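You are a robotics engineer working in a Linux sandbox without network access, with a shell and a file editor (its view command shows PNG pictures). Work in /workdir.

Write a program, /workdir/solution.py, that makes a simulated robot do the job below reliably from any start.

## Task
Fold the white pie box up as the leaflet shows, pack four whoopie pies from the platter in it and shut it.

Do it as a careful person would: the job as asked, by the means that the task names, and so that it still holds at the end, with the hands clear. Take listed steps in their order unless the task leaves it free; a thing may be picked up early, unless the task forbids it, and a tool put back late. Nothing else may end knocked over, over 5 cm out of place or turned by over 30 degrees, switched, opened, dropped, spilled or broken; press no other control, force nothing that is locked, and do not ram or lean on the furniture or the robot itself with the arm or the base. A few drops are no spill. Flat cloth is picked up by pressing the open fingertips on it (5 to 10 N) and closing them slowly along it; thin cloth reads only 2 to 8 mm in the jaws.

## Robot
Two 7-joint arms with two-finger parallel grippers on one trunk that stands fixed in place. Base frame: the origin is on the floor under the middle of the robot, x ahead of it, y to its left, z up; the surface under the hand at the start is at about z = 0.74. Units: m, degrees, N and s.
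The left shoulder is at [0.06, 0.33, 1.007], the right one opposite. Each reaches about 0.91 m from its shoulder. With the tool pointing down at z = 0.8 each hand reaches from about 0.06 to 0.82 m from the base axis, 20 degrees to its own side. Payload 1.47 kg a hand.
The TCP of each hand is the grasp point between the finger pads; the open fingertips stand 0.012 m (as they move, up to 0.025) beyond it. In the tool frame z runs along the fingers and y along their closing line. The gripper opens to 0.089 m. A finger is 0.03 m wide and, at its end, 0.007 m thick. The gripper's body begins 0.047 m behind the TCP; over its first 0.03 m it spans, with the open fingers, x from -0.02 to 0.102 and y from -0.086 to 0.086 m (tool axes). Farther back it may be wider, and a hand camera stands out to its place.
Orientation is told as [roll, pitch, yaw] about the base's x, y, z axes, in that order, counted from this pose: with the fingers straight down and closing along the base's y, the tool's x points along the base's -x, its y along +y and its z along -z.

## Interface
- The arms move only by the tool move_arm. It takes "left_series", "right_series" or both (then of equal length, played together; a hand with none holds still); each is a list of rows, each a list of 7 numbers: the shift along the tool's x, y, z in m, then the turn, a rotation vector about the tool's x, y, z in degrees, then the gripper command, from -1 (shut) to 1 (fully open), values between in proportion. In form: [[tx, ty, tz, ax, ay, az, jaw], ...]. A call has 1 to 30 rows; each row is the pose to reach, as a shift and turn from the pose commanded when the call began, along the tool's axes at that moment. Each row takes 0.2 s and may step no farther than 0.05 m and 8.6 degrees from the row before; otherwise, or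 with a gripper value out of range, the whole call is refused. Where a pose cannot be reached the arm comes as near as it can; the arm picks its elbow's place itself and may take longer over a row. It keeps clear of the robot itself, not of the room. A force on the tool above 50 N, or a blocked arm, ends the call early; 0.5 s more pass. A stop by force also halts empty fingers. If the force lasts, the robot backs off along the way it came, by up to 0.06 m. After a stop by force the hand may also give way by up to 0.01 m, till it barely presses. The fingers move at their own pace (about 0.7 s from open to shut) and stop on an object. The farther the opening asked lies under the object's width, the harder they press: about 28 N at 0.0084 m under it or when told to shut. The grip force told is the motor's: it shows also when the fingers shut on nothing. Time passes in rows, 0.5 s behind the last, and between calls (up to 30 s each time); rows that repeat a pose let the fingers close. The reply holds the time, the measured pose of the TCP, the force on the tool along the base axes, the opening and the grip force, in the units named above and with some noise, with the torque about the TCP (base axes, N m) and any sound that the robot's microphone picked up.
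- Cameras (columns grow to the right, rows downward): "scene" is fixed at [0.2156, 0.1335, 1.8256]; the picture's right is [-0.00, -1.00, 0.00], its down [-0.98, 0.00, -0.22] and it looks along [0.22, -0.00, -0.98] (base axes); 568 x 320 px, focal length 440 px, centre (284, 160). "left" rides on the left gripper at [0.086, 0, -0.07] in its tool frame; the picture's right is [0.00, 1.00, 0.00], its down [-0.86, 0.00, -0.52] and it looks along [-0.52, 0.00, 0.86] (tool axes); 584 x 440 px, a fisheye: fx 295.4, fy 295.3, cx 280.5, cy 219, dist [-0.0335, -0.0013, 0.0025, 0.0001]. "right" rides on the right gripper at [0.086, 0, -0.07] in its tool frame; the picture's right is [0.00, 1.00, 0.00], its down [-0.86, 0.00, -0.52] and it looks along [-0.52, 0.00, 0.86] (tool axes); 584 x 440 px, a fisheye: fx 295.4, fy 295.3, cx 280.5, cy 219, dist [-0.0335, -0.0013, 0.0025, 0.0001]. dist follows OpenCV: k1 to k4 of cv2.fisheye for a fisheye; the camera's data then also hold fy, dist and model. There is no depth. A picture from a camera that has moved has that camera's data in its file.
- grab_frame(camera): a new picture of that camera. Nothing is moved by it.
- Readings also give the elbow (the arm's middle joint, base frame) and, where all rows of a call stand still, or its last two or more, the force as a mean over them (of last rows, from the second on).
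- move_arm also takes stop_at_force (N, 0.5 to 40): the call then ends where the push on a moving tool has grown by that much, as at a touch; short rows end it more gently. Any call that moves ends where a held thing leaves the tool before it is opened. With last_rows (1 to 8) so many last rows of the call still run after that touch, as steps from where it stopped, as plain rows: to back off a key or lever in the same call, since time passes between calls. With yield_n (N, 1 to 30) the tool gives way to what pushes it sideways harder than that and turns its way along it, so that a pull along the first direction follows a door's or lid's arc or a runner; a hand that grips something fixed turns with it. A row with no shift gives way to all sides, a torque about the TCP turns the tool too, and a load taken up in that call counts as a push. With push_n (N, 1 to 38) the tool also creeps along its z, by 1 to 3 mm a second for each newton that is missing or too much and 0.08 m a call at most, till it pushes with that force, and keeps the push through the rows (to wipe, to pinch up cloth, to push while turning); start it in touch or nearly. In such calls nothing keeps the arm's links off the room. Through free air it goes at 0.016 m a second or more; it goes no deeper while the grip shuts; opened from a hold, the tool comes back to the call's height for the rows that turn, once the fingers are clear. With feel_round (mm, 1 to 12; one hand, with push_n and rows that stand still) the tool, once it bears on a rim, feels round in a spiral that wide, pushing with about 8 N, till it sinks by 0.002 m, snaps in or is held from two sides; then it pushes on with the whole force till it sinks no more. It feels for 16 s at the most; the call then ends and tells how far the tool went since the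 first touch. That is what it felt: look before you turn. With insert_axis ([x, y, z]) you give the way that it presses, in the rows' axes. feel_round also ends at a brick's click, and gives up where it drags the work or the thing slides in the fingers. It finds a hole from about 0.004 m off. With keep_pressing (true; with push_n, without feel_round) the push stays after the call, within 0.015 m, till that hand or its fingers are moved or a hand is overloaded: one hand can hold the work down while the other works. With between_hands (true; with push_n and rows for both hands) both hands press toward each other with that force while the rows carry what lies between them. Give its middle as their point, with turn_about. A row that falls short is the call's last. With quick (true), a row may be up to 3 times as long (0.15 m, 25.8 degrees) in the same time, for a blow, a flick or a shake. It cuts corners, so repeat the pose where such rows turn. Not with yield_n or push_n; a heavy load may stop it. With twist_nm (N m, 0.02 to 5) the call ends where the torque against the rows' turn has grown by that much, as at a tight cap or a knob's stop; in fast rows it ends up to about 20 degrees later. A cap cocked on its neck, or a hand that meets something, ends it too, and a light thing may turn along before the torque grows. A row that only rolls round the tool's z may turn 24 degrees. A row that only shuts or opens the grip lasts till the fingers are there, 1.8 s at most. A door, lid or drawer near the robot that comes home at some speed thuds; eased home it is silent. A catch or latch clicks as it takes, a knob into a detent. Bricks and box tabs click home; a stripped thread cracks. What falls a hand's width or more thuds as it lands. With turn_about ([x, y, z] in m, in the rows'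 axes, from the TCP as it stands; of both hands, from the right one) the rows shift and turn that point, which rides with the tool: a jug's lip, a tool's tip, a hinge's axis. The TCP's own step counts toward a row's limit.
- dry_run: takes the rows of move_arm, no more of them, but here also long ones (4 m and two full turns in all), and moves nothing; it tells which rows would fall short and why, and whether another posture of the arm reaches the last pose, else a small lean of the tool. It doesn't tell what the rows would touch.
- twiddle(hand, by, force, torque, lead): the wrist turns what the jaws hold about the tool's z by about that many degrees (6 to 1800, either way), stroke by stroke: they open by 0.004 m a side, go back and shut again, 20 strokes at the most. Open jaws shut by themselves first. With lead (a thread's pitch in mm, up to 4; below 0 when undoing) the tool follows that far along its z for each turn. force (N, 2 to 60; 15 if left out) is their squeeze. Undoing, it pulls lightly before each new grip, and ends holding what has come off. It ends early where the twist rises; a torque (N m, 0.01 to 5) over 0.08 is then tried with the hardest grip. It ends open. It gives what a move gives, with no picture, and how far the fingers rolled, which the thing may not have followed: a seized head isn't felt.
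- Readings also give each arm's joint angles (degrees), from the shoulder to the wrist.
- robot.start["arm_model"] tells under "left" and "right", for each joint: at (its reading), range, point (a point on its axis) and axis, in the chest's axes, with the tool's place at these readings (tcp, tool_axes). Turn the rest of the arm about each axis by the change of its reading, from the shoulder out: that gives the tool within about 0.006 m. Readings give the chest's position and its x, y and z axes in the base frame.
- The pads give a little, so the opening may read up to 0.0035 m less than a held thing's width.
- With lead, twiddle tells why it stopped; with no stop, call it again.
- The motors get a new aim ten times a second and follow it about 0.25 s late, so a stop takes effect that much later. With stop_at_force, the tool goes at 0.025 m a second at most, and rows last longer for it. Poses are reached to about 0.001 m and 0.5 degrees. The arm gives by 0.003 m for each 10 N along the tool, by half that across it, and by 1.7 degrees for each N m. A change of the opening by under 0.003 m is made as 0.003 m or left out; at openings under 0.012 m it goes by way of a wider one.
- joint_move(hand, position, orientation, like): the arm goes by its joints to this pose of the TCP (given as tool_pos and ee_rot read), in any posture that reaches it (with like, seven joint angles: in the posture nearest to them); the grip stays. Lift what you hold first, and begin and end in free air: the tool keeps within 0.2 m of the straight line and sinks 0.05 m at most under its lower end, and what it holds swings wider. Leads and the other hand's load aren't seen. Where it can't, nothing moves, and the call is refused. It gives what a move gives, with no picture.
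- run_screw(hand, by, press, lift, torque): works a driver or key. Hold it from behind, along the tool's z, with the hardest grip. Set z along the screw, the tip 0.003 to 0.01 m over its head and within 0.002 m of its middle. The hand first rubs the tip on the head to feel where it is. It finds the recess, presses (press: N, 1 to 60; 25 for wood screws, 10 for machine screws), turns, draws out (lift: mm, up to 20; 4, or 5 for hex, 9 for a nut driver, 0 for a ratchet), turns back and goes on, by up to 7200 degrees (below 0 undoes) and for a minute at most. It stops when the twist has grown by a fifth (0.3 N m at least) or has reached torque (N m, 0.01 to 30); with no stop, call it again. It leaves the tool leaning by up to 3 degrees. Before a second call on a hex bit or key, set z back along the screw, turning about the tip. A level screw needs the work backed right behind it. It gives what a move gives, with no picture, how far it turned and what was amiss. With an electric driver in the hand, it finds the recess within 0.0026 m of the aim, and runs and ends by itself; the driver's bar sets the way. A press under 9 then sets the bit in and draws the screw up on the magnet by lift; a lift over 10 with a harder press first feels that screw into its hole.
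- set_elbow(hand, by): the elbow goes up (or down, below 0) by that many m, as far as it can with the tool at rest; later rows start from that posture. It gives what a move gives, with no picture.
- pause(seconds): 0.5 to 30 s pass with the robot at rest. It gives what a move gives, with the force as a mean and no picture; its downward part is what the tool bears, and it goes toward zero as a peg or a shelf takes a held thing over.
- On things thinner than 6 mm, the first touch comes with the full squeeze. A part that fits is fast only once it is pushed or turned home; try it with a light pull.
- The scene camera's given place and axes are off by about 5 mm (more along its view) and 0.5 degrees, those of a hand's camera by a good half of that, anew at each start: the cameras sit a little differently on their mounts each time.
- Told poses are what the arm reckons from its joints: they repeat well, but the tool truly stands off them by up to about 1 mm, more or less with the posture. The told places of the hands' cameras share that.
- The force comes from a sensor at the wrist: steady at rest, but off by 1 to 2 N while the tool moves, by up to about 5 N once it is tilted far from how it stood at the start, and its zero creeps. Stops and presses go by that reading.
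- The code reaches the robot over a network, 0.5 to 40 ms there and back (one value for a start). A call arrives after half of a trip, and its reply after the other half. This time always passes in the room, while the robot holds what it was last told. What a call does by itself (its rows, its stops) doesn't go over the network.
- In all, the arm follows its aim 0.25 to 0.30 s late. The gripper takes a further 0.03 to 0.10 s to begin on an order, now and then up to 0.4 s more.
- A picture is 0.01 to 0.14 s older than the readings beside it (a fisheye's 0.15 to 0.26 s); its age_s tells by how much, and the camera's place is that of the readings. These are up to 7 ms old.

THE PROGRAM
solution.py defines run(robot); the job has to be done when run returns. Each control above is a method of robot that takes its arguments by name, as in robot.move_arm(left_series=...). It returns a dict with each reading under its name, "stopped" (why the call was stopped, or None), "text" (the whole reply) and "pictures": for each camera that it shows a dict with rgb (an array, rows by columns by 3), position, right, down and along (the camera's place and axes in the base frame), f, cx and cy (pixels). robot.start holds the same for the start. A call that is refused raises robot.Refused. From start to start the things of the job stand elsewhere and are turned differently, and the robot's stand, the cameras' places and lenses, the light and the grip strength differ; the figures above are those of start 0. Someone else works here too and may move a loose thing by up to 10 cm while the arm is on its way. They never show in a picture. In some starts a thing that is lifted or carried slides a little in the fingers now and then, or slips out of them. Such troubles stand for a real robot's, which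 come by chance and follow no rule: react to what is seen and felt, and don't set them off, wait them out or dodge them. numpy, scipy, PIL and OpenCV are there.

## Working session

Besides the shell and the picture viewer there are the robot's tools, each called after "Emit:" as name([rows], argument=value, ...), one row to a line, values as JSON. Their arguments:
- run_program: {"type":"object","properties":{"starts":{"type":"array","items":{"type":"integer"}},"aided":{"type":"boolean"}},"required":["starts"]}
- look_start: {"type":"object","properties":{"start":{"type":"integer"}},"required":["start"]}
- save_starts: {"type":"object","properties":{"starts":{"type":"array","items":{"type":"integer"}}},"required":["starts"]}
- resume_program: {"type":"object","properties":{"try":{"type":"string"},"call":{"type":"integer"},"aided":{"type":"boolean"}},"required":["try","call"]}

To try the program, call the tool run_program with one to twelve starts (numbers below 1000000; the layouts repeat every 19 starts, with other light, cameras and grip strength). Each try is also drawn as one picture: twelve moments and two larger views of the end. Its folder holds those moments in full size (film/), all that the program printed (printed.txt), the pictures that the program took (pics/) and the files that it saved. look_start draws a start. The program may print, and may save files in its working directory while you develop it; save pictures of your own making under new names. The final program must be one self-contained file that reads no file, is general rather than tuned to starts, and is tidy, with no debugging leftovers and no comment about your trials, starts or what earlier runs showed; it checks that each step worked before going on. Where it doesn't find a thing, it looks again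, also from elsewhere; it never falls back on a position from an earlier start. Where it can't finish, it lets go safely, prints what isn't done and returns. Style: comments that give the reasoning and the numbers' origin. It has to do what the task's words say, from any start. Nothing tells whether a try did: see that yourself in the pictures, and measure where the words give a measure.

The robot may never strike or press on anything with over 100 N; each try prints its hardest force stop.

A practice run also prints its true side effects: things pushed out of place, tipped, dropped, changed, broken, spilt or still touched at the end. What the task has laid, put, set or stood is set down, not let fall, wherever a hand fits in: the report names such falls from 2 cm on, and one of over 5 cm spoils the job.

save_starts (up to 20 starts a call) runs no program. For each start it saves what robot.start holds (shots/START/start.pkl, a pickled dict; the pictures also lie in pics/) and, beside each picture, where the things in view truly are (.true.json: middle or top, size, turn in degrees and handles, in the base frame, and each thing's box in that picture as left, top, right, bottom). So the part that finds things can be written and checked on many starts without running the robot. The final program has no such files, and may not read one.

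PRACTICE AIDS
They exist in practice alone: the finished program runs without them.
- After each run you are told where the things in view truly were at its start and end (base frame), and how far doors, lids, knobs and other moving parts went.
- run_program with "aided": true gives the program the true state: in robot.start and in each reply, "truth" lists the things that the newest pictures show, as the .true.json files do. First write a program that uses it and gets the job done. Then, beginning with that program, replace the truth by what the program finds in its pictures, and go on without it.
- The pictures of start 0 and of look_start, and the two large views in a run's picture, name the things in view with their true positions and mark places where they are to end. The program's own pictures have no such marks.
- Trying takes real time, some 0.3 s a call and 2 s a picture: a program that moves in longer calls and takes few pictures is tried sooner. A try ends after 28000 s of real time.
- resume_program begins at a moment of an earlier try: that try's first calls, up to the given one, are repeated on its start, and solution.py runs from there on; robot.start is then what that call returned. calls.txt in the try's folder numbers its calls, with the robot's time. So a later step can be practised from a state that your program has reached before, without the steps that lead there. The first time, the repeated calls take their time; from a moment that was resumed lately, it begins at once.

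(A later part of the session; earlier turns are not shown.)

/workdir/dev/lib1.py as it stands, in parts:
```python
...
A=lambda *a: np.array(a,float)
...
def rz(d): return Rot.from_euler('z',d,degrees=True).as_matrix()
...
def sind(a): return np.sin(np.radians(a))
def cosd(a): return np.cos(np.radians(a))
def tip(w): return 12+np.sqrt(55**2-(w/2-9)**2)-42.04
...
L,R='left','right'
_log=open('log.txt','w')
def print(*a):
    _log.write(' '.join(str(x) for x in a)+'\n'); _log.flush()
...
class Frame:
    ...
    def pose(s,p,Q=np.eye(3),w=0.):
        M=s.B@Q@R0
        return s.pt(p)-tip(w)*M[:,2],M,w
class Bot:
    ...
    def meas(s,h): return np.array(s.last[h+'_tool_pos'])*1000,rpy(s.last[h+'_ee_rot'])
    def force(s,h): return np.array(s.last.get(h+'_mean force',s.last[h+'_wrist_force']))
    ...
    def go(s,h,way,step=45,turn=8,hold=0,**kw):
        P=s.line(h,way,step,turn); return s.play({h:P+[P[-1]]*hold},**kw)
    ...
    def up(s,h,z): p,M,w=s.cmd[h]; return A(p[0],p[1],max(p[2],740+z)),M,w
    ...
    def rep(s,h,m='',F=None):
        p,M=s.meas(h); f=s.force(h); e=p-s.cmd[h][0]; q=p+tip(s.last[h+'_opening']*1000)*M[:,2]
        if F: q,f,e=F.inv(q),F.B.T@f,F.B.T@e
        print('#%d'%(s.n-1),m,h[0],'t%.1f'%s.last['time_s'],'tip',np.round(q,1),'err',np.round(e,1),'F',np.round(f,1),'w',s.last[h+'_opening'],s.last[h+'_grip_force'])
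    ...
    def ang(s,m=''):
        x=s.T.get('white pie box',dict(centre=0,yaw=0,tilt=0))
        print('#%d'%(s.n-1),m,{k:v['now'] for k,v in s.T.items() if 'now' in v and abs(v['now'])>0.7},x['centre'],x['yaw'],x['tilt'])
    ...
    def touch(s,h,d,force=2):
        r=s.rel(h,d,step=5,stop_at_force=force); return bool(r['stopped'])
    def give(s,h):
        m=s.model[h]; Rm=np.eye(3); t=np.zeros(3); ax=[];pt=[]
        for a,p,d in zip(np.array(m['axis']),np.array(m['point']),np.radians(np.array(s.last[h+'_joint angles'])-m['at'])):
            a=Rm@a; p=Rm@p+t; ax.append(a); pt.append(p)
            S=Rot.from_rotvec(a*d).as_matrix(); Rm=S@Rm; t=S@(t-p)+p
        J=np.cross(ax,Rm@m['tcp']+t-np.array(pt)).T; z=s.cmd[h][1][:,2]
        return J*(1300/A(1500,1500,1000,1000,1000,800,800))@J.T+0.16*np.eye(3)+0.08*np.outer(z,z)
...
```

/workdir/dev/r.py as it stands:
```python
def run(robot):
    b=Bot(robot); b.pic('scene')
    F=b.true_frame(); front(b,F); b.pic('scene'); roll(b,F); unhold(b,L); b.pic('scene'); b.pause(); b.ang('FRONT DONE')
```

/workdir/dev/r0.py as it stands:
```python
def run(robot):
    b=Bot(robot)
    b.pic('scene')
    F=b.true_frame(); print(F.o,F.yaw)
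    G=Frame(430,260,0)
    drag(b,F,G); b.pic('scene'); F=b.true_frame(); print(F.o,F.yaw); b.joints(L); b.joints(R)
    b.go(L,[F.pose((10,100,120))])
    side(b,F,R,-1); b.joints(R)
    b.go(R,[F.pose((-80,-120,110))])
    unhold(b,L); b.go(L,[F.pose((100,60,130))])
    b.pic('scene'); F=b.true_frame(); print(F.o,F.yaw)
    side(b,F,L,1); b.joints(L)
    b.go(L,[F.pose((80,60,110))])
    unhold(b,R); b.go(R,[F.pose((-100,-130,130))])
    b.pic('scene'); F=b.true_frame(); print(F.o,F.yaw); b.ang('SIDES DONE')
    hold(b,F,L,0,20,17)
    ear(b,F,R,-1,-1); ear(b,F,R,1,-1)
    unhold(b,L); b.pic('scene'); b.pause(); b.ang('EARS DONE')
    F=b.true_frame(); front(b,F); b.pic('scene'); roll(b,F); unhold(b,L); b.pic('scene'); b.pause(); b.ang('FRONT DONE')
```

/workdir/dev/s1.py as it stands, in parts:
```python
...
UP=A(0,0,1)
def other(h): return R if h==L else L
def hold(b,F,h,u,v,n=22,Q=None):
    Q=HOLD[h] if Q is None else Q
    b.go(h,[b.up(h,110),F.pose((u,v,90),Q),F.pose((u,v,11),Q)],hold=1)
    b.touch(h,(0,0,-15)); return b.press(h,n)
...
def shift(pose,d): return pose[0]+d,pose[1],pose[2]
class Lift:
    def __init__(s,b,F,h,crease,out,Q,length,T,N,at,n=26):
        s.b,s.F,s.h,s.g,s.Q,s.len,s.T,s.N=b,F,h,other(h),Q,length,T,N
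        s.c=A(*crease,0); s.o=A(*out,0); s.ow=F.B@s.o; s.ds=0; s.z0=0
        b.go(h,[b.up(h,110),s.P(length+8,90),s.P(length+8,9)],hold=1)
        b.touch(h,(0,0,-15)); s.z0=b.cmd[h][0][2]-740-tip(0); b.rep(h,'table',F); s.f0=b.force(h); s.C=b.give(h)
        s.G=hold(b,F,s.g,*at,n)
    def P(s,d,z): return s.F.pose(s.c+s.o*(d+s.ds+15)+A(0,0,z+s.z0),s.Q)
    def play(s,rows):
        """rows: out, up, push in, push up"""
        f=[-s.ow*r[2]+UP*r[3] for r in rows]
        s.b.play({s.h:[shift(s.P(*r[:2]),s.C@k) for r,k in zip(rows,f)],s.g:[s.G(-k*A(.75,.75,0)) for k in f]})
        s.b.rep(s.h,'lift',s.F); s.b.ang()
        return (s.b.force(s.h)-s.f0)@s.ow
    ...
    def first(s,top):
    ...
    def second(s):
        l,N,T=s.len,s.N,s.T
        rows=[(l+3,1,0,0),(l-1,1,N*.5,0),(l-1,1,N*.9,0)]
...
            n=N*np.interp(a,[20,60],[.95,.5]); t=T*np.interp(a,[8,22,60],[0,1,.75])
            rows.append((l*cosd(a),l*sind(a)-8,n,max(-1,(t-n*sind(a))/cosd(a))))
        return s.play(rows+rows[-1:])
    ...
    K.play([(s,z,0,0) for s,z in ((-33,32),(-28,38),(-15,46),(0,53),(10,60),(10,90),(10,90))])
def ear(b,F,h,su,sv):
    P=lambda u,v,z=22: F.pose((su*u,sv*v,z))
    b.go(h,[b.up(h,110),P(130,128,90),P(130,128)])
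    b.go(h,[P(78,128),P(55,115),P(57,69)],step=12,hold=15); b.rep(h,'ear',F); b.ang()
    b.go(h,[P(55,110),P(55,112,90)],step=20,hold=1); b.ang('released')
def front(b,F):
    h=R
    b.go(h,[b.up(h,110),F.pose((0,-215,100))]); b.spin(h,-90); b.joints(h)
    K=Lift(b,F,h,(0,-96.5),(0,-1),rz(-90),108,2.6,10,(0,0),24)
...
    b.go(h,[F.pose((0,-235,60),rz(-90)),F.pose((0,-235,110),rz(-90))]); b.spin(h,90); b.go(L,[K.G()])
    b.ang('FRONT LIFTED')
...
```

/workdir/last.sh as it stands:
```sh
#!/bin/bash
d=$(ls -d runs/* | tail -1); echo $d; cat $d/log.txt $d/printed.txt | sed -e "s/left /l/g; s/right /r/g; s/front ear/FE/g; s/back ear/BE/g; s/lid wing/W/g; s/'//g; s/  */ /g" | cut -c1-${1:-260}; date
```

Emit:
resume_program(try="runs/018_start0", call=53, aided=true)

```text
start 0: the program ran to its end; ended at 145 s after 38 calls; force stops 0; side effects: none; picture: runs/019_start0/film.png
truly, at the start (base frame, m): white pie box middle [0.443, 0.244, 0.741], turned -5.0 degrees; whoopie pie middle [0.549, -0.105, 0.766], turned 172.0 degrees; white pie box inside top [0.443, 0.246, 0.743], turned -5.0 degrees; whoopie pie middle [0.598, -0.183, 0.766], turned 102.0 degrees; whoopie pie middle [0.476, -0.151, 0.766], turned -118.0 degrees; whoopie pie middle [0.525, -0.229, 0.766], turned 32.0 degrees; white pie box front wall middle [0.431, 0.122, 0.741], turned to -0.0 degrees (shut 90.0, open 0.0); white pie box wall top middle [0.428, 0.093, 0.741], turned to -0.0 degrees (shut 90.0, open 0.0); platter middle [0.537, -0.167, 0.746], turned 32.0 degrees; white pie box inner wall middle [0.426, 0.065, 0.741], turned to 0.0 degrees (shut 90.0, open 0.0); white pie box right front ear middle [0.548, 0.111, 0.741], turned to -0.0 degrees (shut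 90.0, open 0.0); white pie box left front ear middle [0.315, 0.133, 0.741], turned to -0.0 degrees (shut 90.0, open 0.0); white pie box right side middle [0.559, 0.233, 0.741], turned to 0.0 degrees (shut 90.0, open 0.0); white pie box left side middle [0.326, 0.255, 0.741], turned to 0.0 degrees (shut 90.0, open 0.0); white pie box back wall middle [0.454, 0.366, 0.741], turned to -0.0 degrees (shut 90.0, open 0.0); leaflet middle [0.745, 0.223, 0.873], turned -92.0 degrees
truly, at the end (base frame, m): white pie box middle [0.431, 0.259, 0.742], turned -1.0 degrees; whoopie pie middle [0.549, -0.105, 0.766], turned 172.0 degrees; white pie box inside top [0.431, 0.26, 0.743], turned -1.0 degrees; whoopie pie middle [0.598, -0.183, 0.766], turned 102.0 degrees; whoopie pie middle [0.476, -0.151, 0.766], turned -118.0 degrees; whoopie pie middle [0.525, -0.229, 0.766], turned 32.0 degrees; white pie box right front ear middle [0.499, 0.159, 0.773], turned to 80.4 degrees (shut 90.0, open 0.0); white pie box left front ear middle [0.36, 0.162, 0.773], turned to 80.5 degrees (shut 90.0, open 0.0); white pie box right side middle [0.529, 0.257, 0.766], turned to 76.0 degrees (shut 90.0, open 0.0); white pie box left side middle [0.333, 0.26, 0.766], turned to 76.3 degrees (shut 90.0, open 0.0); white pie box front wall middle [0.429, 0.137, 0.744], turned to 5.1 degrees (shut 90.0, open 0.0); white pie box wall top middle [0.428, 0.108, 0.746], turned to -1.1 degrees (shut 90.0, open 0.0); white pie box inner wall middle [0.428, 0.079, 0.748], turned to -0.8 degrees (shut 90.0, open 0.0); white pie box back wall middle [0.433, 0.381, 0.741], turned to -0.0 degrees (shut 90.0, open 0.0); white pie box right back ear middle [0.532, 0.379, 0.766], turned to -3.0 degrees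 (shut 90.0, open 0.0); white pie box left back ear middle [0.334, 0.382, 0.766], turned to -4.0 degrees (shut 90.0, open 0.0)
truly, parts that move: white pie box front wall turns from 90 (shut) to 0 (open) degrees: -0 at the start, -0 to 24.2 on the way, 5.1 at the end; white pie box wall top turns from 90 (shut) to 0 (open) degrees: -0 at the start, -1.1 to 13.2 on the way, -1.1 at the end; white pie box inner wall turns from 90 (shut) to 0 (open) degrees: 0 at the start, -0.8 to 12 on the way, -0.8 at the end; white pie box right front ear turns from 90 (shut) to 0 (open) degrees: -0 at the start, -15.9 to 143.2 on the way, 80.4 at the end; white pie box left front ear turns from 90 (shut) to 0 (open) degrees: -0 at the start, -16.9 to 143.5 on the way, 80.5 at the end; white pie box right side turns from 90 (shut) to 0 (open) degrees: 0 at the start, 0 to 141.9 on the way, 76 at the end; white pie box left side turns from 90 (shut) to 0 (open) degrees: 0 at the start, 0 to 142.3 on the way, 76.3 at the end; white pie box back wall turns from 90 (shut) to 0 (open) degrees: -0 at the start, -0 to -0 on the way, -0 at the end
```

```bash
cd /workdir && ./last.sh
```

```text
runs/019_start0
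 r[47.2, 17.2, -1.9, 112.7, 0.9, 50.2, -44.3]
#5 table r t103.8 tip [ 0.8 -227.4 -0.1] err [0. 0. 0.] F [-0.5 -0.1 0.7] w 0.0 22.8
#8 press l t107.5 tip [432.6 258.5 744.4] err [ 2.9 -0.7 7.7] F [ 4.3 -1. 19.8] w 0.0 22.1
#9 lift r t109.2 tip [ -1.2 -218.5 0.3] err [ 0.5 -5.3 -0.5] F [ 0.9 -7. 1.2] w 0.0 22.2
#9 {rside: 76.0, lside: 76.3, rFE: 80.4, lFE: 80.5, rBE: -3.0, lBE: -4.0} [0.432, 0.258, 0.741] -1.0 0
 ds -1.029795778235325
#11 lift r t116.5 tip [ -1.2 -196.4 62.7] err [ 0.5 -3. -0.6] F [-0.1 -5.7 1.8] w 0.0 22.3
#11 {inner wall: 12.0, wall top: 13.2, rside: 76.0, lside: 76.3, front wall: 24.2, lFE: 80.5, rFE: 80.4, rBE: -3.0, lBE: -4.0} [0.432, 0.258, 0.741] -1.0 0
#12 lift r t117.8 tip [ -0.5 -225. 4.9] err [-0.4 -0.6 0. ] F [ 0.1 -0.2 -0.3] w 0.0 23.4
#12 {inner wall: -0.8, wall top: -1.1, rside: 76.0, lside: 76.3, front wall: 5.0, rFE: 80.4, lFE: 80.5, rBE: -3.0, lBE: -4.0} [0.432, 0.258, 0.741] -1.0 0
#15 FRONT LIFTED {rside: 76.0, lside: 76.3, rFE: 80.4, lFE: 80.5, front wall: 5.0, inner wall: -0.8, rBE: -3.0, lBE: -4.0, wall top: -1.1} [0.432, 0.258, 0.741] -1.0 0
#18 90 r t127.3 tip [ -0.9 -123.1 74.8] err [-0.9 0.1 0.3] F [ 0. -0.6 -0.4] w 0.048 0.1
#18 {wall top: -1.1, front wall: 5.0, inner wall: -0.8, rside: 76.0, lside: 76.3, lFE: 80.5, rFE: 80.4, rBE: -3.0, lBE: -4.0} [0.432, 0.259, 0.741] -1.0 0
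#19 b20 r t128.4 tip [ -0.2 -110. 73.8] err [-0.1 -0.1 -0.1] F [-0.2 -0.7 -0.4] w 0.048 0.0
#19 {front wall: 5.0, wall top: -1.1, rFE: 80.4, lFE: 80.5, rside: 76.0, lside: 76.3, inner wall: -0.8, rBE: -3.0, lBE: -4.0} [0.432, 0.259, 0.741] -1.0 0
#20 b40 r t129.6 tip [ -0.2 -98.4 67.4] err [-0.1 -0.2 0.3] F [-0.2 -0.7 -0.5] w 0.048 0.0
#20 {front wall: 5.0, rFE: 80.4, lFE: 80.5, wall top: -1.1, rside: 76.0, lside: 76.3, inner wall: -0.8, rBE: -3.0, lBE: -4.0} [0.432, 0.259, 0.741] -1.0 0
#21 b60 r t130.7 tip [ -0.2 -89.3 56.9] err [-0.1 0.2 0.2] F [ 0.1 -0.6 -0.2] w 0.048 0.0
#21 {front wall: 5.0, rFE: 80.4, lFE: 80.5, wall top: -1.1, rside: 76.0, lside: 76.3, inner wall: -0.8, rBE: -3.0, lBE: -4.0} [0.432, 0.259, 0.741] -1.0 0
#22 b90 r t132.2 tip [ -1.1 -78.2 42.4] err [-1. -0.5 0.4] F [ 0.3 -0.9 -0.3] w 0.048 0.2
#22 {front wall: 5.0, lFE: 80.5, rFE: 80.4, wall top: -1.1, rside: 76.0, lside: 76.3, inner wall: -0.8, rBE: -3.0, lBE: -4.0} [0.432, 0.259, 0.741] -1.0 0
#25 b110 r t133.4 tip [ -0.4 -77.8 34.1] err [-0.3 -0.3 0.7] F [ 0.2 -0.4 -0.6] w 0.0452 0.0
#25 {front wall: 5.0, rFE: 80.4, lFE: 80.5, wall top: -1.1, rside: 76.0, lside: 76.3, inner wall: -0.8, rBE: -3.0, lBE: -4.0} [0.432, 0.259, 0.741] -1.0 0
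#26 b130 r t134.5 tip [ -0.7 -80.3 26.8] err [-0.6 -0. 0.6] F [-0.1 -0.3 -0.4] w 0.0371 0.1
#26 {front wall: 5.0, rFE: 80.4, lFE: 80.5, wall top: -1.1, rside: 76.0, lside: 76.3, inner wall: -0.8, rBE: -3.0, lBE: -4.0} [0.432, 0.259, 0.741] -1.0 0
#27 b145 r t135.6 tip [ -0.3 -83.6 22.7] err [-0.2 -0.2 0.1] F [ 0.2 -0.2 -0.5] w 0.03 0.0
#27 {front wall: 5.0, rFE: 80.4, lFE: 80.5, wall top: -1.1, rside: 76.0, inner wall: -0.8, lside: 76.3, rBE: -3.0, lBE: -4.0} [0.432, 0.259, 0.741] -1.0 0
#28 b160 r t136.7 tip [ -0.5 -87.2 20.8] err [-0.5 0. 0.7] F [ 0.2 -0.1 -0.4] w 0.0218 0.1
#28 {front wall: 5.0, lFE: 80.5, rFE: 80.4, wall top: -1.1, inner wall: -0.8, rside: 76.0, lside: 76.3, rBE: -3.0, lBE: -4.0} [0.432, 0.259, 0.741] -1.0 0
#29 b170 r t137.8 tip [ -0.5 -90.3 20.1] err [-0.5 -0.4 1. ] F [ 0.1 -0. -0.2] w 0.016 0.0
#29 {front wall: 5.0, wall top: -1.1, lFE: 80.5, rFE: 80.4, inner wall: -0.8, rside: 76.0, lside: 76.3, rBE: -3.0, lBE: -4.0} [0.432, 0.259, 0.741] -1.0 0
#30 b178 r t139.0 tip [ -0.3 -93.1 19.6] err [-0.4 -0.7 0.9] F [ 0. -0.1 -0.2] w 0.0113 0.0
#30 {front wall: 5.0, wall top: -1.1, lFE: 80.5, rFE: 80.4, inner wall: -0.8, rside: 76.0, lside: 76.3, rBE: -3.0, lBE: -4.0} [0.432, 0.259, 0.741] -1.0 0
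#33 open {front wall: 5.0, wall top: -1.1, lFE: 80.5, rFE: 80.4, inner wall: -0.8, rside: 76.0, lside: 76.3, rBE: -3.0, lBE: -4.0} [0.432, 0.259, 0.741] -1.0 0
#34 ROLLED {rside: 76.0, lside: 76.3, rFE: 80.4, lFE: 80.5, front wall: 5.0, wall top: -1.1, rBE: -3.0, lBE: -4.0, inner wall: -0.8} [0.432, 0.259, 0.741] -1.0 0
#38 FRONT DONE {rFE: 80.4, lFE: 80.5, rside: 76.0, lside: 76.3, front wall: 5.1, wall top: -1.1, inner wall: -0.8, rBE: -3.0, lBE: -4.0} [0.431, 0.259, 0.742] -1.0 0
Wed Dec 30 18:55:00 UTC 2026
```

```bash
cd /workdir && python - <<'EOF'
s=open('dev/s1.py').read()
s=s.replace("""    K.first(36)
""","""    K.first(36); K.N=6; K.second(); K.play([(108*cosd(a)+e,108*sind(a)-8,0,0) for a,e in ((58,0),(52,0),(46,1),(40,2),(34,3),(28,5),(22,9))]+[(118,40,0,0)])
""")
s=s.replace("for a in range(13,62,6):","for a in np.linspace(np.degrees(11/l),61,int(l/6)):")
open('dev/s1.py','w').write(s)
EOF
cat dev/lib1.py dev/s1.py dev/r.py > solution.py
```

```text
(no output)
```

Emit:
resume_program(try="runs/018_start0", call=53, aided=true)

```text
start 0: the program ran to its end; ended at 152 s after 40 calls; force stops 0; side effects: none; picture: runs/020_start0/film.png
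truly, at the start (base frame, m): white pie box middle [0.443, 0.244, 0.741], turned -5.0 degrees; whoopie pie middle [0.549, -0.105, 0.766], turned 172.0 degrees; white pie box inside top [0.443, 0.246, 0.743], turned -5.0 degrees; whoopie pie middle [0.598, -0.183, 0.766], turned 102.0 degrees; whoopie pie middle [0.476, -0.151, 0.766], turned -118.0 degrees; whoopie pie middle [0.525, -0.229, 0.766], turned 32.0 degrees; white pie box front wall middle [0.431, 0.122, 0.741], turned to -0.0 degrees (shut 90.0, open 0.0); white pie box wall top middle [0.428, 0.093, 0.741], turned to -0.0 degrees (shut 90.0, open 0.0); platter middle [0.537, -0.167, 0.746], turned 32.0 degrees; white pie box inner wall middle [0.426, 0.065, 0.741], turned to 0.0 degrees (shut 90.0, open 0.0); white pie box right front ear middle [0.548, 0.111, 0.741], turned to -0.0 degrees (shut 90.0, open 0.0); white pie box left front ear middle [0.315, 0.133, 0.741], turned to -0.0 degrees (shut 90.0, open 0.0); white pie box right side middle [0.559, 0.233, 0.741], turned to 0.0 degrees (shut 90.0, open 0.0); white pie box left side middle [0.326, 0.255, 0.741], turned to 0.0 degrees (shut 90.0, open 0.0); white pie box back wall middle [0.454, 0.366, 0.741], turned to -0.0 degrees (shut 90.0, open 0.0); leaflet middle [0.745, 0.223, 0.873], turned -92.0 degrees
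truly, at the end (base frame, m): white pie box middle [0.431, 0.259, 0.742], turned -1.0 degrees; whoopie pie middle [0.549, -0.105, 0.766], turned 172.0 degrees; white pie box inside top [0.432, 0.26, 0.743], turned -1.0 degrees; whoopie pie middle [0.598, -0.183, 0.766], turned 102.0 degrees; whoopie pie middle [0.476, -0.151, 0.766], turned -118.0 degrees; whoopie pie middle [0.525, -0.229, 0.766], turned 32.0 degrees; white pie box right front ear middle [0.499, 0.159, 0.773], turned to 80.4 degrees (shut 90.0, open 0.0); white pie box left front ear middle [0.36, 0.162, 0.773], turned to 80.5 degrees (shut 90.0, open 0.0); white pie box right side middle [0.529, 0.257, 0.766], turned to 76.0 degrees (shut 90.0, open 0.0); white pie box left side middle [0.334, 0.26, 0.766], turned to 76.3 degrees (shut 90.0, open 0.0); white pie box front wall middle [0.429, 0.136, 0.742], turned to 1.5 degrees (shut 90.0, open 0.0); white pie box wall top middle [0.429, 0.108, 0.743], turned to 3.2 degrees (shut 90.0, open 0.0); white pie box back wall middle [0.434, 0.381, 0.741], turned to -0.0 degrees (shut 90.0, open 0.0); white pie box inner wall middle [0.428, 0.079, 0.745], turned to -1.5 degrees (shut 90.0, open 0.0); white pie box right back ear middle [0.533, 0.379, 0.766], turned to -3.0 degrees (shut 90.0, open 0.0); white pie box left back ear middle [0.334, 0.382, 0.766], turned to -4.0 degrees (shut 90.0, open 0.0)
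truly, parts that move: white pie box front wall turns from 90 (shut) to 0 (open) degrees: -0 at the start, -0 to 1.5 on the way, 1.5 at the end; white pie box wall top turns from 90 (shut) to 0 (open) degrees: -0 at the start, -0.2 to 3.2 on the way, 3.2 at the end; white pie box inner wall turns from 90 (shut) to 0 (open) degrees: 0 at the start, -1.5 to 0 on the way, -1.5 at the end; white pie box right front ear turns from 90 (shut) to 0 (open) degrees: -0 at the start, -15.9 to 143.2 on the way, 80.4 at the end; white pie box left front ear turns from 90 (shut) to 0 (open) degrees: -0 at the start, -16.9 to 143.5 on the way, 80.5 at the end; white pie box right side turns from 90 (shut) to 0 (open) degrees: 0 at the start, 0 to 141.9 on the way, 76 at the end; white pie box left side turns from 90 (shut) to 0 (open) degrees: 0 at the start, 0 to 142.3 on the way, 76.3 at the end; white pie box back wall turns from 90 (shut) to 0 (open) degrees: -0 at the start, -0 to -0 on the way, -0 at the end
```

```bash
cd /workdir && ./last.sh
```

```text
runs/020_start0
 r[47.1, 17.4, -1.8, 112.5, 0.9, 50.3, -44.2]
#5 table r t103.9 tip [ 1. -227.1 -0.1] err [0. 0. 0.] F [-0.2 -0.6 0.8] w 0.0 22.8
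#8 press l t107.7 tip [432.7 258.5 744.6] err [ 3.4 -0.5 7.8] F [ 4.8 -1. 19. ] w 0.0 22.1
#9 lift r t109.4 tip [ -1.1 -218.3 -0. ] err [ 0.6 -5.2 -0.8] F [ 0.8 -7.2 1.1] w 0.0 21.9
#9 {rside: 76.0, lside: 76.3, rFE: 80.4, lFE: 80.5, rBE: -3.0, lBE: -4.0} [0.432, 0.258, 0.741] -1.0 0
 ds -1.1738165093427995
#11 lift r t116.7 tip [ -2.3 -193.4 63.5] err [-0.7 -0.4 0.2] F [-0.1 -0.3 -0.4] w 0.0 22.3
#11 {rside: 76.0, lside: 76.3, front wall: 1.0, lFE: 80.5, rFE: 80.4, rBE: -3.0, lBE: -4.0} [0.432, 0.258, 0.741] -1.0 0
#12 lift r t118.0 tip [ -0.2 -224.8 5.2] err [-0.2 -0.5 0.3] F [-0.1 -0.1 -0.3] w 0.0 22.8
#12 {rside: 76.0, lside: 76.3, front wall: 1.0, rFE: 80.4, lFE: 80.5, rBE: -3.0, lBE: -4.0} [0.432, 0.258, 0.741] -1.0 0
#13 lift r t122.9 tip [ -1.4 -161.4 87.5] err [-0.8 -0.7 1. ] F [ 0.1 -0.2 -0.6] w 0.0 22.9
#13 {rside: 76.0, lside: 76.3, inner wall: -1.5, wall top: 3.2, front wall: 1.5, lFE: 80.5, rFE: 80.4, rBE: -3.0, lBE: -4.0} [0.432, 0.259, 0.741] -1.0 0
#14 lift r t125.2 tip [ -0.2 -229.3 39.7] err [-0.2 -1. -0.2] F [-0. 0.1 -0.2] w 0.0 22.9
#14 {inner wall: -1.5, rside: 76.0, lside: 76.3, wall top: 3.2, front wall: 1.5, rFE: 80.4, lFE: 80.5, rBE: -3.0, lBE: -4.0} [0.432, 0.259, 0.741] -1.0 0
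#17 FRONT LIFTED {rside: 76.0, lside: 76.3, rFE: 80.4, lFE: 80.5, front wall: 1.5, inner wall: -1.5, rBE: -3.0, lBE: -4.0, wall top: 3.2} [0.432, 0.259, 0.741] -1.0 0
#20 90 r t134.5 tip [ -0.5 -124.3 75.1] err [-0.6 -0.9 0.6] F [ 0.1 -0.8 -0.4] w 0.048 0.1
#20 {wall top: 3.2, front wall: 1.5, rside: 76.0, lside: 76.3, lFE: 80.5, inner wall: -1.5, rFE: 80.4, rBE: -3.0, lBE: -4.0} [0.432, 0.259, 0.741] -1.0 0
#21 b20 r t135.7 tip [ -0.6 -111. 74. ] err [-0.7 -1. 0.1] F [ 0. -0.4 -0.3] w 0.048 0.1
#21 {front wall: 1.5, wall top: 3.2, lFE: 80.5, rFE: 80.4, rside: 76.0, lside: 76.3, inner wall: -1.5, rBE: -3.0, lBE: -4.0} [0.432, 0.259, 0.741] -1.0 0
#22 b40 r t136.8 tip [ -0.9 -98.9 67.7] err [-0.9 -0.6 0.6] F [ 0. -0.6 -0.2] w 0.048 0.0
#22 {front wall: 1.5, lFE: 80.5, rFE: 80.4, wall top: 3.2, rside: 76.0, lside: 76.3, inner wall: -1.5, rBE: -3.0, lBE: -4.0} [0.432, 0.259, 0.741] -1.0 0
#23 b60 r t137.9 tip [ -0.7 -90.4 57.2] err [-0.8 -0.8 0.5] F [ 0. -0.5 -0.4] w 0.048 0.1
#23 {front wall: 1.5, lFE: 80.5, rFE: 80.4, wall top: 3.2, rside: 76.0, lside: 76.3, inner wall: -1.5, rBE: -3.0, lBE: -4.0} [0.432, 0.259, 0.741] -1.0 0
#24 b90 r t139.4 tip [ -0.5 -78.6 42.4] err [-0.6 -0.8 0.4] F [-0.1 -0.7 -0.2] w 0.048 0.1
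#24 {front wall: 1.5, lFE: 80.5, rFE: 80.4, wall top: 3.2, rside: 76.0, lside: 76.3, inner wall: -1.5, rBE: -3.0, lBE: -4.0} [0.432, 0.259, 0.741] -1.0 0
#27 b110 r t140.6 tip [ -0.9 -78.1 34.5] err [-0.8 -0.6 1.1] F [ 0.1 -0.7 -0.6] w 0.0452 0.1
#27 {front wall: 1.5, lFE: 80.5, rFE: 80.4, wall top: 3.2, rside: 76.0, lside: 76.3, inner wall: -1.5, rBE: -3.0, lBE: -4.0} [0.432, 0.259, 0.741] -1.0 0
#28 b130 r t141.7 tip [ -0.4 -80.2 26.8] err [-0.4 -0.1 0.6] F [ 0.1 -0.3 -0.6] w 0.0371 0.0
#28 {front wall: 1.5, lFE: 80.5, rFE: 80.4, wall top: 3.2, rside: 76.0, lside: 76.3, inner wall: -1.5, rBE: -3.0, lBE: -4.0} [0.432, 0.259, 0.741] -1.0 0
#29 b145 r t142.8 tip [ -0.5 -83.9 23. ] err [-0.4 -0.6 0.4] F [ 0.2 -0.2 -0.4] w 0.03 0.0
#29 {front wall: 1.5, lFE: 80.5, rFE: 80.4, wall top: 3.2, rside: 76.0, lside: 76.3, inner wall: -1.5, rBE: -3.0, lBE: -4.0} [0.432, 0.259, 0.741] -1.0 0
#30 b160 r t144.0 tip [ -0.5 -87.4 20.5] err [-0.5 -0.2 0.4] F [ 0.1 0. -0.3] w 0.0218 0.0
#30 {front wall: 1.5, lFE: 80.5, rFE: 80.4, wall top: 3.2, inner wall: -1.5, rside: 76.0, lside: 76.3, rBE: -3.0, lBE: -4.0} [0.432, 0.259, 0.741] -1.0 0
#31 b170 r t145.1 tip [ -0.3 -90.7 19.8] err [-0.4 -0.7 0.7] F [ 0.4 -0.1 -0.3] w 0.016 0.0
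#31 {front wall: 1.5, lFE: 80.5, rFE: 80.4, wall top: 3.2, inner wall: -1.5, rside: 76.0, lside: 76.3, rBE: -3.0, lBE: -4.0} [0.432, 0.259, 0.741] -1.0 0
#32 b178 r t146.2 tip [ -0.3 -93.2 19.5] err [-0.4 -0.9 0.8] F [-0. 0. -0.2] w 0.0113 0.1
#32 {front wall: 1.5, rFE: 80.4, lFE: 80.5, wall top: 3.2, inner wall: -1.5, rside: 76.0, lside: 76.3, rBE: -3.0, lBE: -4.0} [0.432, 0.259, 0.741] -1.0 0
#35 open {front wall: 1.5, lFE: 80.5, rFE: 80.4, wall top: 3.2, inner wall: -1.5, rside: 76.0, lside: 76.3, rBE: -3.0, lBE: -4.0} [0.432, 0.259, 0.741] -1.0 0
#36 ROLLED {rside: 76.0, lside: 76.3, lFE: 80.5, rFE: 80.4, front wall: 1.5, wall top: 3.2, rBE: -3.0, lBE: -4.0, inner wall: -1.5} [0.432, 0.259, 0.741] -1.0 0
#40 FRONT DONE {rFE: 80.4, lFE: 80.5, rside: 76.0, lside: 76.3, front wall: 1.5, wall top: 3.2, inner wall: -1.5, rBE: -3.0, lBE: -4.0} [0.431, 0.259, 0.742] -1.0 0
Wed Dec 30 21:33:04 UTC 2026
```

```bash
cd /workdir && python - <<'EOF'
s=open('dev/s1.py').read()
a=s.index('class Lift'); e=s.index('def ear(')
s=s[:a]+'''def about(axis,d): return Rot.from_rotvec(np.asarray(axis,float)*d,degrees=True).as_matrix()
class Lift:
    """lat: unit vector from the finger that starts the lift to the one that takes over"""
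    def __init__(s,b,F,h,crease,out,lat,Q,length,T,N,at,n=24):
        s.b,s.F,s.h,s.g,s.Q,s.len,s.T,s.N=b,F,h,other(h),Q,length,T,N
        s.c=A(*crease,0); s.o=A(*out,0); s.t=A(*lat,0); s.ow=F.B@s.o; s.ds=0; s.z0=0
        b.go(h,[b.up(h,110),s.P(length+9,90,5,0),s.P(length+9,9,5,0)],hold=1)
        b.touch(h,(0,0,-15)); s.z0=b.cmd[h][0][2]-740-tip(40); b.rep(h,'table',F); s.f0=b.force(h); s.C=b.give(h)
        s.G=hold(b,F,s.g,*at,n)
    def P(s,d,z,yaw=0,roll=0,w=40):
        """d: foremost corner out from the crease, z: lowest corner over the table"""
        K=about(np.cross(s.o,s.t),yaw)@about(np.cross(UP,s.t),roll)
        e=w/2+7; corners=np.array([K@(s.t*e*k-s.o*15) for k in (-1,1)])
        p=s.c+s.o*(d+s.ds-(corners@s.o).min())+UP*(z+s.z0-corners[:,2].min())
        return s.F.pose(p,K@s.Q,w)
    def play(s,rows):
        """rows: out, up, push in, push up[, yaw, roll, opening]"""
        f=[-s.ow*r[2]+UP*r[3] for r in rows]
        s.b.play({s.h:[shift(s.P(*r[:2],*(r[4:] or (0,0,0))),s.C@k) for r,k in zip(rows,f)],s.g:[s.G(-k*A(.75,.75,0)) for k in f]})
        s.b.rep(s.h,'lift',s.F); s.b.ang()
        return (s.b.force(s.h)-s.f0)@s.ow
    def stroke(s,top=60):
        l,N,T=s.len,s.N,s.T; gap=7
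        s.play([(l+4,0,0,-2,5,0)]+[(l,0,N*k,-2.5,5,0) for k in (0,.3,.65,1,1)])
        s.ds+=s.F.B.T@(s.b.meas(s.h)[0]-s.P(l,0,5,0)[0])@s.o; print('   ds',s.ds)
        t=lambda a: T*np.interp(a,[0,14,60],[0,1,.75])
        a0=np.degrees(gap/l)
        s.play([(l,0,N,t(a0*k)-1,5,8*k) for k in (0,.1,.25,.45,.65,.85,1,1)])
        s.play([(l,0,N,t(a0)-1,y,8) for y in (3,1,-1,-3,-5,-5)])
        rows=[]
        for a in np.linspace(a0,top,int(l/4))[1:]:
            n=min(N,1.5*t(a)/sind(a))
            rows.append((l*cosd(a),l*sind(a)-gap,n,max(-1,(t(a)-n*sind(a))/cosd(a)),-5,8))
        s.play(rows[:4]+rows[3:4])
        return s.play(rows[4:]+rows[-1:])
def side(b,F,h,sg):
    K=Lift(b,F,h,(sg*91.5,0),(sg,0),(0,sg),np.eye(3),50.5,5.6,12,(-sg*10,-sg*15))
    n=K.stroke(); print('   n',n)
    rows=[(20,35,5,0,-3,5,20),(15,34,5,0,0,2,0),(5,34,5,0),(-5,34,5,0),(-13,34,4,-1),(-21,34,4,-2),(-28,32,4,-3),(-33,29.5,4,-4),(-36,27.5,4,-4)]
    K.play(rows+rows[-1:]*20)
    K.play([(s,z,0,0) for s,z in ((-33,32),(-28,38),(-15,46),(0,53),(10,60),(10,90),(10,90))])
'''+s[e:]
a=s.index('    K=Lift(b,F,h,(0,-96.5)'); e=s.index("    b.go(h,[F.pose((0,-235,60)")
s=s[:a]+'''    K=Lift(b,F,h,(0,-96.5),(0,-1),(-1,0),rz(-90),108,2.6,8,(0,0),22)
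    print('n',K.stroke()); K.play([(108*cosd(a)+e,108*sind(a)-8,0,0,-5,8) for a,e in ((58,0),(52,0),(46,1),(40,2),(34,3),(28,5),(22,9))]+[(118,40,0,0,-2,4)])
'''+s[e:]
open('dev/s1.py','w').write(s)
EOF
cat > /tmp/chk.py <<'EOF'
exec(open('dev/lib1.py').read().replace("_log=open('log.txt','w')","import sys;_log=sys.stdout")); exec(open('dev/s1.py').read())
K=Lift.__new__(Lift); K.F=Frame(0,0,0,0);K.Q=rz(-90);K.c=A(0,0,0);K.o=A(0,-1,0);K.t=A(-1,0,0);K.ds=K.z0=0
for y,r in ((5,0),(5,8),(-5,8)):
    p,M,w=K.P(100,0,y,r); c=p+tip(w)*M[:,2]
    print(y,r,[np.round(c+M@A(15,k*27,0),1) for k in (-1,1)])
EOF
python /tmp/chk.py
```

```text
5 0 [array([ -25.6, -100. ,    0. ]), array([  28.2, -104.7,    0. ])]
5 8 [array([ -25.3, -100. ,   -0. ]), array([  27.9, -104.7,    7.5])]
-5 8 [array([ -27.9, -104.7,   -0. ]), array([  25.3, -100. ,    7.5])]
```

```bash
cd /workdir && sed -i 's/about(np.cross(s.o,s.t),yaw)/about(np.cross(s.t,s.o),yaw)/' dev/s1.py && python /tmp/chk.py && cat dev/lib1.py dev/s1.py dev/r.py > solution.py
```

```text
5 0 [array([ -28.2, -104.7,    0. ]), array([  25.6, -100. ,    0. ])]
5 8 [array([ -27.9, -104.7,   -0. ]), array([  25.3, -100. ,    7.5])]
-5 8 [array([ -25.3, -100. ,   -0. ]), array([  27.9, -104.7,    7.5])]
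```

Emit:
resume_program(try="runs/018_start0", call=53, aided=true)

```text
start 0: the program ran to its end; ended at 151 s after 40 calls; force stops 0; side effects: none; picture: runs/021_start0/film.png
truly, at the start (base frame, m): white pie box middle [0.443, 0.244, 0.741], turned -5.0 degrees; whoopie pie middle [0.549, -0.105, 0.766], turned 172.0 degrees; white pie box inside top [0.443, 0.246, 0.743], turned -5.0 degrees; whoopie pie middle [0.598, -0.183, 0.766], turned 102.0 degrees; whoopie pie middle [0.476, -0.151, 0.766], turned -118.0 degrees; whoopie pie middle [0.525, -0.229, 0.766], turned 32.0 degrees; white pie box front wall middle [0.431, 0.122, 0.741], turned to -0.0 degrees (shut 90.0, open 0.0); white pie box wall top middle [0.428, 0.093, 0.741], turned to -0.0 degrees (shut 90.0, open 0.0); platter middle [0.537, -0.167, 0.746], turned 32.0 degrees; white pie box inner wall middle [0.426, 0.065, 0.741], turned to 0.0 degrees (shut 90.0, open 0.0); white pie box right front ear middle [0.548, 0.111, 0.741], turned to -0.0 degrees (shut 90.0, open 0.0); white pie box left front ear middle [0.315, 0.133, 0.741], turned to -0.0 degrees (shut 90.0, open 0.0); white pie box right side middle [0.559, 0.233, 0.741], turned to 0.0 degrees (shut 90.0, open 0.0); white pie box left side middle [0.326, 0.255, 0.741], turned to 0.0 degrees (shut 90.0, open 0.0); white pie box back wall middle [0.454, 0.366, 0.741], turned to -0.0 degrees (shut 90.0, open 0.0); leaflet middle [0.745, 0.223, 0.873], turned -92.0 degrees
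truly, at the end (base frame, m): white pie box middle [0.432, 0.263, 0.742], turned -1.0 degrees; whoopie pie middle [0.549, -0.105, 0.766], turned 172.0 degrees; white pie box inside top [0.432, 0.265, 0.743], turned -1.0 degrees; whoopie pie middle [0.598, -0.183, 0.766], turned 102.0 degrees; whoopie pie middle [0.476, -0.151, 0.766], turned -118.0 degrees; whoopie pie middle [0.525, -0.229, 0.766], turned 32.0 degrees; white pie box inner wall middle [0.43, 0.136, 0.814], turned to 13.6 degrees (shut 90.0, open 0.0); white pie box wall top middle [0.43, 0.135, 0.786], turned to 25.2 degrees (shut 90.0, open 0.0); white pie box front wall middle [0.43, 0.151, 0.762], turned to 53.7 degrees (shut 90.0, open 0.0); white pie box right front ear middle [0.498, 0.164, 0.772], turned to 80.4 degrees (shut 90.0, open 0.0); white pie box left front ear middle [0.363, 0.166, 0.772], turned to 80.5 degrees (shut 90.0, open 0.0); white pie box left side middle [0.336, 0.264, 0.767], turned to 79.4 degrees (shut 90.0, open 0.0); white pie box right side middle [0.528, 0.261, 0.767], turned to 79.4 degrees (shut 90.0, open 0.0); white pie box back wall middle [0.434, 0.385, 0.742], turned to -0.0 degrees (shut 90.0, open 0.0); white pie box left back ear middle [0.336, 0.386, 0.766], turned to -4.0 degrees (shut 90.0, open 0.0); white pie box right back ear middle [0.532, 0.383, 0.766], turned to -3.0 degrees (shut 90.0, open 0.0)
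truly, parts that move: white pie box front wall turns from 90 (shut) to 0 (open) degrees: -0 at the start, -0 to 95.6 on the way, 53.7 at the end; white pie box wall top turns from 90 (shut) to 0 (open) degrees: -0 at the start, -0 to 51.8 on the way, 25.2 at the end; white pie box inner wall turns from 90 (shut) to 0 (open) degrees: 0 at the start, 0 to 31.7 on the way, 13.6 at the end; white pie box right front ear turns from 90 (shut) to 0 (open) degrees: -0 at the start, -0 to 121.3 on the way, 80.4 at the end; white pie box left front ear turns from 90 (shut) to 0 (open) degrees: -0 at the start, -0 to 120.1 on the way, 80.5 at the end; white pie box right side turns from 90 (shut) to 0 (open) degrees: 0 at the start, 0 to 79.5 on the way, 79.4 at the end; white pie box left side turns from 90 (shut) to 0 (open) degrees: 0 at the start, 0 to 79.4 on the way, 79.4 at the end; white pie box back wall turns from 90 (shut) to 0 (open) degrees: -0 at the start, -0 to -0 on the way, -0 at the end
```

```bash
cd /workdir && ./last.sh
```

```text
runs/021_start0
 r[47.1, 17.4, -1.8, 112.5, 0.9, 50.3, -44.2]
#5 table r t104.0 tip [ 0.7 -230.4 0.3] err [0. 0. 0.] F [-0.2 -0.7 1. ] w 0.0402 0.2
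#8 press l t107.7 tip [432.9 258.7 744.5] err [ 3. -0.4 6.9] F [ 5.1 -1.6 16.7] w 0.0 22.1
#9 lift r t109.4 tip [ -1.2 -220.3 0.3] err [ 0.3 -3.5 -0.4] F [-0.5 -6.3 3.1] w 0.0402 0.0
#9 {rside: 76.0, lside: 76.3, rFE: 80.4, lFE: 80.5, rBE: -3.0, lBE: -4.0} [0.432, 0.258, 0.741] -1.0 0
 ds -1.6374034703313083
#10 lift r t111.6 tip [ -0.8 -219.8 3.8] err [ 0.3 -5. -1.9] F [-0.3 -6.6 0.1] w 0.0398 0.0
#10 {inner wall: 0.9, wall top: 1.2, rside: 76.0, lside: 76.3, front wall: 2.6, rFE: 80.4, lFE: 80.5, rBE: -3.0, lBE: -4.0} [0.432, 0.258, 0.741] -1.0 0
#11 lift r t113.3 tip [ -2.8 -220.1 3.5] err [-1.6 -5.2 -2.3] F [-2.7 -7.9 2. ] w 0.0406 0.7
#11 {inner wall: 0.9, wall top: 1.3, rside: 76.0, lside: 76.3, front wall: 2.4, rFE: 80.4, lFE: 80.5, rBE: -3.0, lBE: -4.0} [0.432, 0.258, 0.741] -1.0 0
#12 lift r t114.8 tip [ -2.8 -217.5 19.5] err [-1.9 -5.4 -3. ] F [-2.9 -7.9 0.7] w 0.0406 1.9
#12 {inner wall: 5.2, wall top: 5.8, rside: 76.0, lside: 76.3, front wall: 6.6, rFE: 80.4, lFE: 80.5, rBE: -3.0, lBE: -4.0} [0.432, 0.258, 0.741] -1.0 0
#13 lift r t120.0 tip [ -1.3 -165.1 90.6] err [-0.5 -1. -0.2] F [-0.8 -1.5 -0.7] w 0.0402 0.5
#13 {inner wall: 8.5, wall top: 9.4, rside: 76.0, lside: 76.3, front wall: 52.8, lFE: 80.5, rFE: 80.4, rBE: -3.0, lBE: -4.0} [0.432, 0.258, 0.741] -1.0 0
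n 0.8110633150687526
#14 lift r t122.2 tip [ -0.7 -229.1 42.3] err [-0.8 -0.3 0.2] F [ 0.2 0.1 -0.3] w 0.0402 0.1
#14 {inner wall: 1.4, wall top: 1.3, rside: 76.0, lside: 76.3, front wall: 23.2, rFE: 80.4, lFE: 80.5, rBE: -3.0, lBE: -4.0} [0.432, 0.258, 0.741] -1.0 0
#17 FRONT LIFTED {rside: 76.0, lside: 76.3, inner wall: 1.4, rFE: 80.4, lFE: 80.5, front wall: 23.2, wall top: 1.3, rBE: -3.0, lBE: -4.0} [0.432, 0.258, 0.741] -1.0 0
#20 90 r t131.8 tip [ -0.1 -124.4 74.9] err [-0.1 -1. 0.4] F [ 0.3 -2.2 0.4] w 0.048 0.1
#20 {inner wall: 4.7, wall top: 5.7, front wall: 86.8, rside: 75.9, lside: 76.3, rFE: 88.7, lFE: 88.7, rBE: -3.0, lBE: -4.0} [0.432, 0.258, 0.741] -1.0 0
#21 b20 r t132.9 tip [ -0.3 -110.9 73.8] err [-0.3 -0.9 -0.1] F [ 0.1 -3.1 -0.6] w 0.048 0.1
#21 {inner wall: 6.9, wall top: 8.5, front wall: 91.9, lFE: 96.8, rFE: 96.6, rside: 75.9, lside: 76.2, rBE: -3.0, lBE: -4.0} [0.432, 0.258, 0.741] -1.0 0
#22 b40 r t134.0 tip [ -0.4 -97.9 70.5] err [-0.4 0.3 3.2] F [-0.1 -2.9 4.4] w 0.0488 0.7
#22 {inner wall: 12.1, wall top: 14.7, front wall: 94.7, rFE: 109.5, lFE: 110.3, rside: 75.5, lside: 75.8, rBE: -3.0, lBE: -4.0} [0.432, 0.258, 0.741] -1.0 0
#23 b60 r t135.1 tip [ -0.2 -89. 59.8] err [-0.2 0.5 3. ] F [-0.1 -2.8 3.9] w 0.0484 1.0
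#23 {wall top: 37.2, inner wall: 13.0, front wall: 95.1, rFE: 110.7, lFE: 111.3, rside: 74.8, lside: 75.0, rBE: -3.0, lBE: -4.0} [0.432, 0.258, 0.741] -1.0 0
#24 b90 r t136.7 tip [ -0.2 -74.4 52.3] err [-0.3 3.2 9.8] F [-1. -1.1 11.2] w 0.0503 4.6
#24 {wall top: 51.7, inner wall: 14.0, front wall: 95.6, rFE: 117.7, lFE: 117.7, rside: 76.0, lside: 75.9, rBE: -3.0, lBE: -4.0} [0.432, 0.258, 0.741] -1.0 0
#27 b110 r t138.5 tip [ -0.2 -72.8 50.5] err [-0.3 4.6 16.3] F [-3.4 -3.8 21. ] w 0.0499 14.2
#27 {wall top: 51.4, inner wall: 21.0, front wall: 95.4, lFE: 119.9, rFE: 121.1, rside: 76.7, lside: 77.2, rBE: -3.0, lBE: -4.0} [0.432, 0.259, 0.741] -1.0 0
#28 b130 r t139.6 tip [ -0.3 -72.2 49.9] err [-0.4 7.6 22.1] F [-2.9 -3. 27. ] w 0.0491 23.1
#28 {wall top: 45.4, inner wall: 31.7, front wall: 95.2, lFE: 120.1, rFE: 121.3, rside: 77.3, lside: 77.7, rBE: -3.0, lBE: -4.0} [0.432, 0.259, 0.741] -1.0 0
#29 b145 r t141.3 tip [ 0.7 -84.4 31.2] err [ 0.7 -0.8 8.3] F [-1.5 -6. 15.6] w 0.0347 5.8
#29 {wall top: 43.6, inner wall: 20.2, front wall: 94.4, rFE: 116.6, lFE: 116.3, rside: 78.2, lside: 78.0, rBE: -3.0, lBE: -4.0} [0.432, 0.259, 0.741] -1.0 0
#30 b160 r t142.4 tip [ 0.9 -86.4 29.7] err [0.9 0.8 9.1] F [-0.4 -6. 12.7] w 0.0328 16.4
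#30 {wall top: 46.7, inner wall: 25.3, front wall: 93.9, rFE: 111.4, lFE: 112.2, rside: 78.3, lside: 78.4, rBE: -3.0, lBE: -4.0} [0.432, 0.259, 0.741] -1.0 0
 HOLD LOST
 >> 31 [stopped in row 3 (rhand): the held thing lthe tool]
#31 b170 r t143.7 tip [ 0.7 -86.4 30.8] err [0. 0. 0.] F [ 1.1 -1.6 12.1] w 0.0328 16.1
#31 {wall top: 46.4, inner wall: 26.4, front wall: 93.4, rFE: 109.2, lFE: 109.4, rside: 78.8, lside: 78.7, rBE: -3.0, lBE: -4.0} [0.432, 0.259, 0.741] -1.0 0
 >> 32 [stopped in row 3 (rhand): the held thing lthe tool]
#32 b178 r t144.9 tip [ 1. -86.7 31.8] err [0. 0. 0.] F [ 0.6 -0.4 1.8] w 0.0328 16.8
#32 {wall top: 45.9, inner wall: 28.2, front wall: 93.0, rFE: 107.0, lFE: 107.2, rside: 79.5, lside: 79.4, rBE: -3.0, lBE: -4.0} [0.432, 0.259, 0.741] -1.0 0
#35 open {wall top: 45.4, inner wall: 22.7, front wall: 92.6, rFE: 103.9, lFE: 103.9, rside: 79.4, lside: 79.4, rBE: -3.0, lBE: -4.0} [0.432, 0.261, 0.741] -1.0 0
#36 ROLLED {inner wall: 13.6, wall top: 25.2, rside: 79.4, lside: 79.4, front wall: 53.7, rFE: 80.4, lFE: 80.5, rBE: -3.0, lBE: -4.0} [0.432, 0.263, 0.741] -1.0 0
#40 FRONT DONE {inner wall: 13.6, wall top: 25.2, front wall: 53.7, rFE: 80.4, lFE: 80.5, lside: 79.4, rside: 79.4, lBE: -4.0, rBE: -3.0} [0.432, 0.263, 0.742] -1.0 0
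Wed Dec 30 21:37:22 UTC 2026
```

```bash
cd /workdir && python - <<'EOF'
s=open('dev/s1.py').read()
s=s.replace("""(-33,29.5,4,-4),(-36,27.5,4,-4)]""","""(-33,29,4,-4),(-36,26,4,-5),(-38,23,4,-6),(-39,21,4,-7)]""")
s=s.replace("((-33,32),(-28,38),","((-37,26),(-33,32),(-28,38),")
open('dev/s1.py','w').write(s)
EOF
cat dev/lib1.py dev/s1.py dev/r0.py > solution.py
```

```text
(no output)
```

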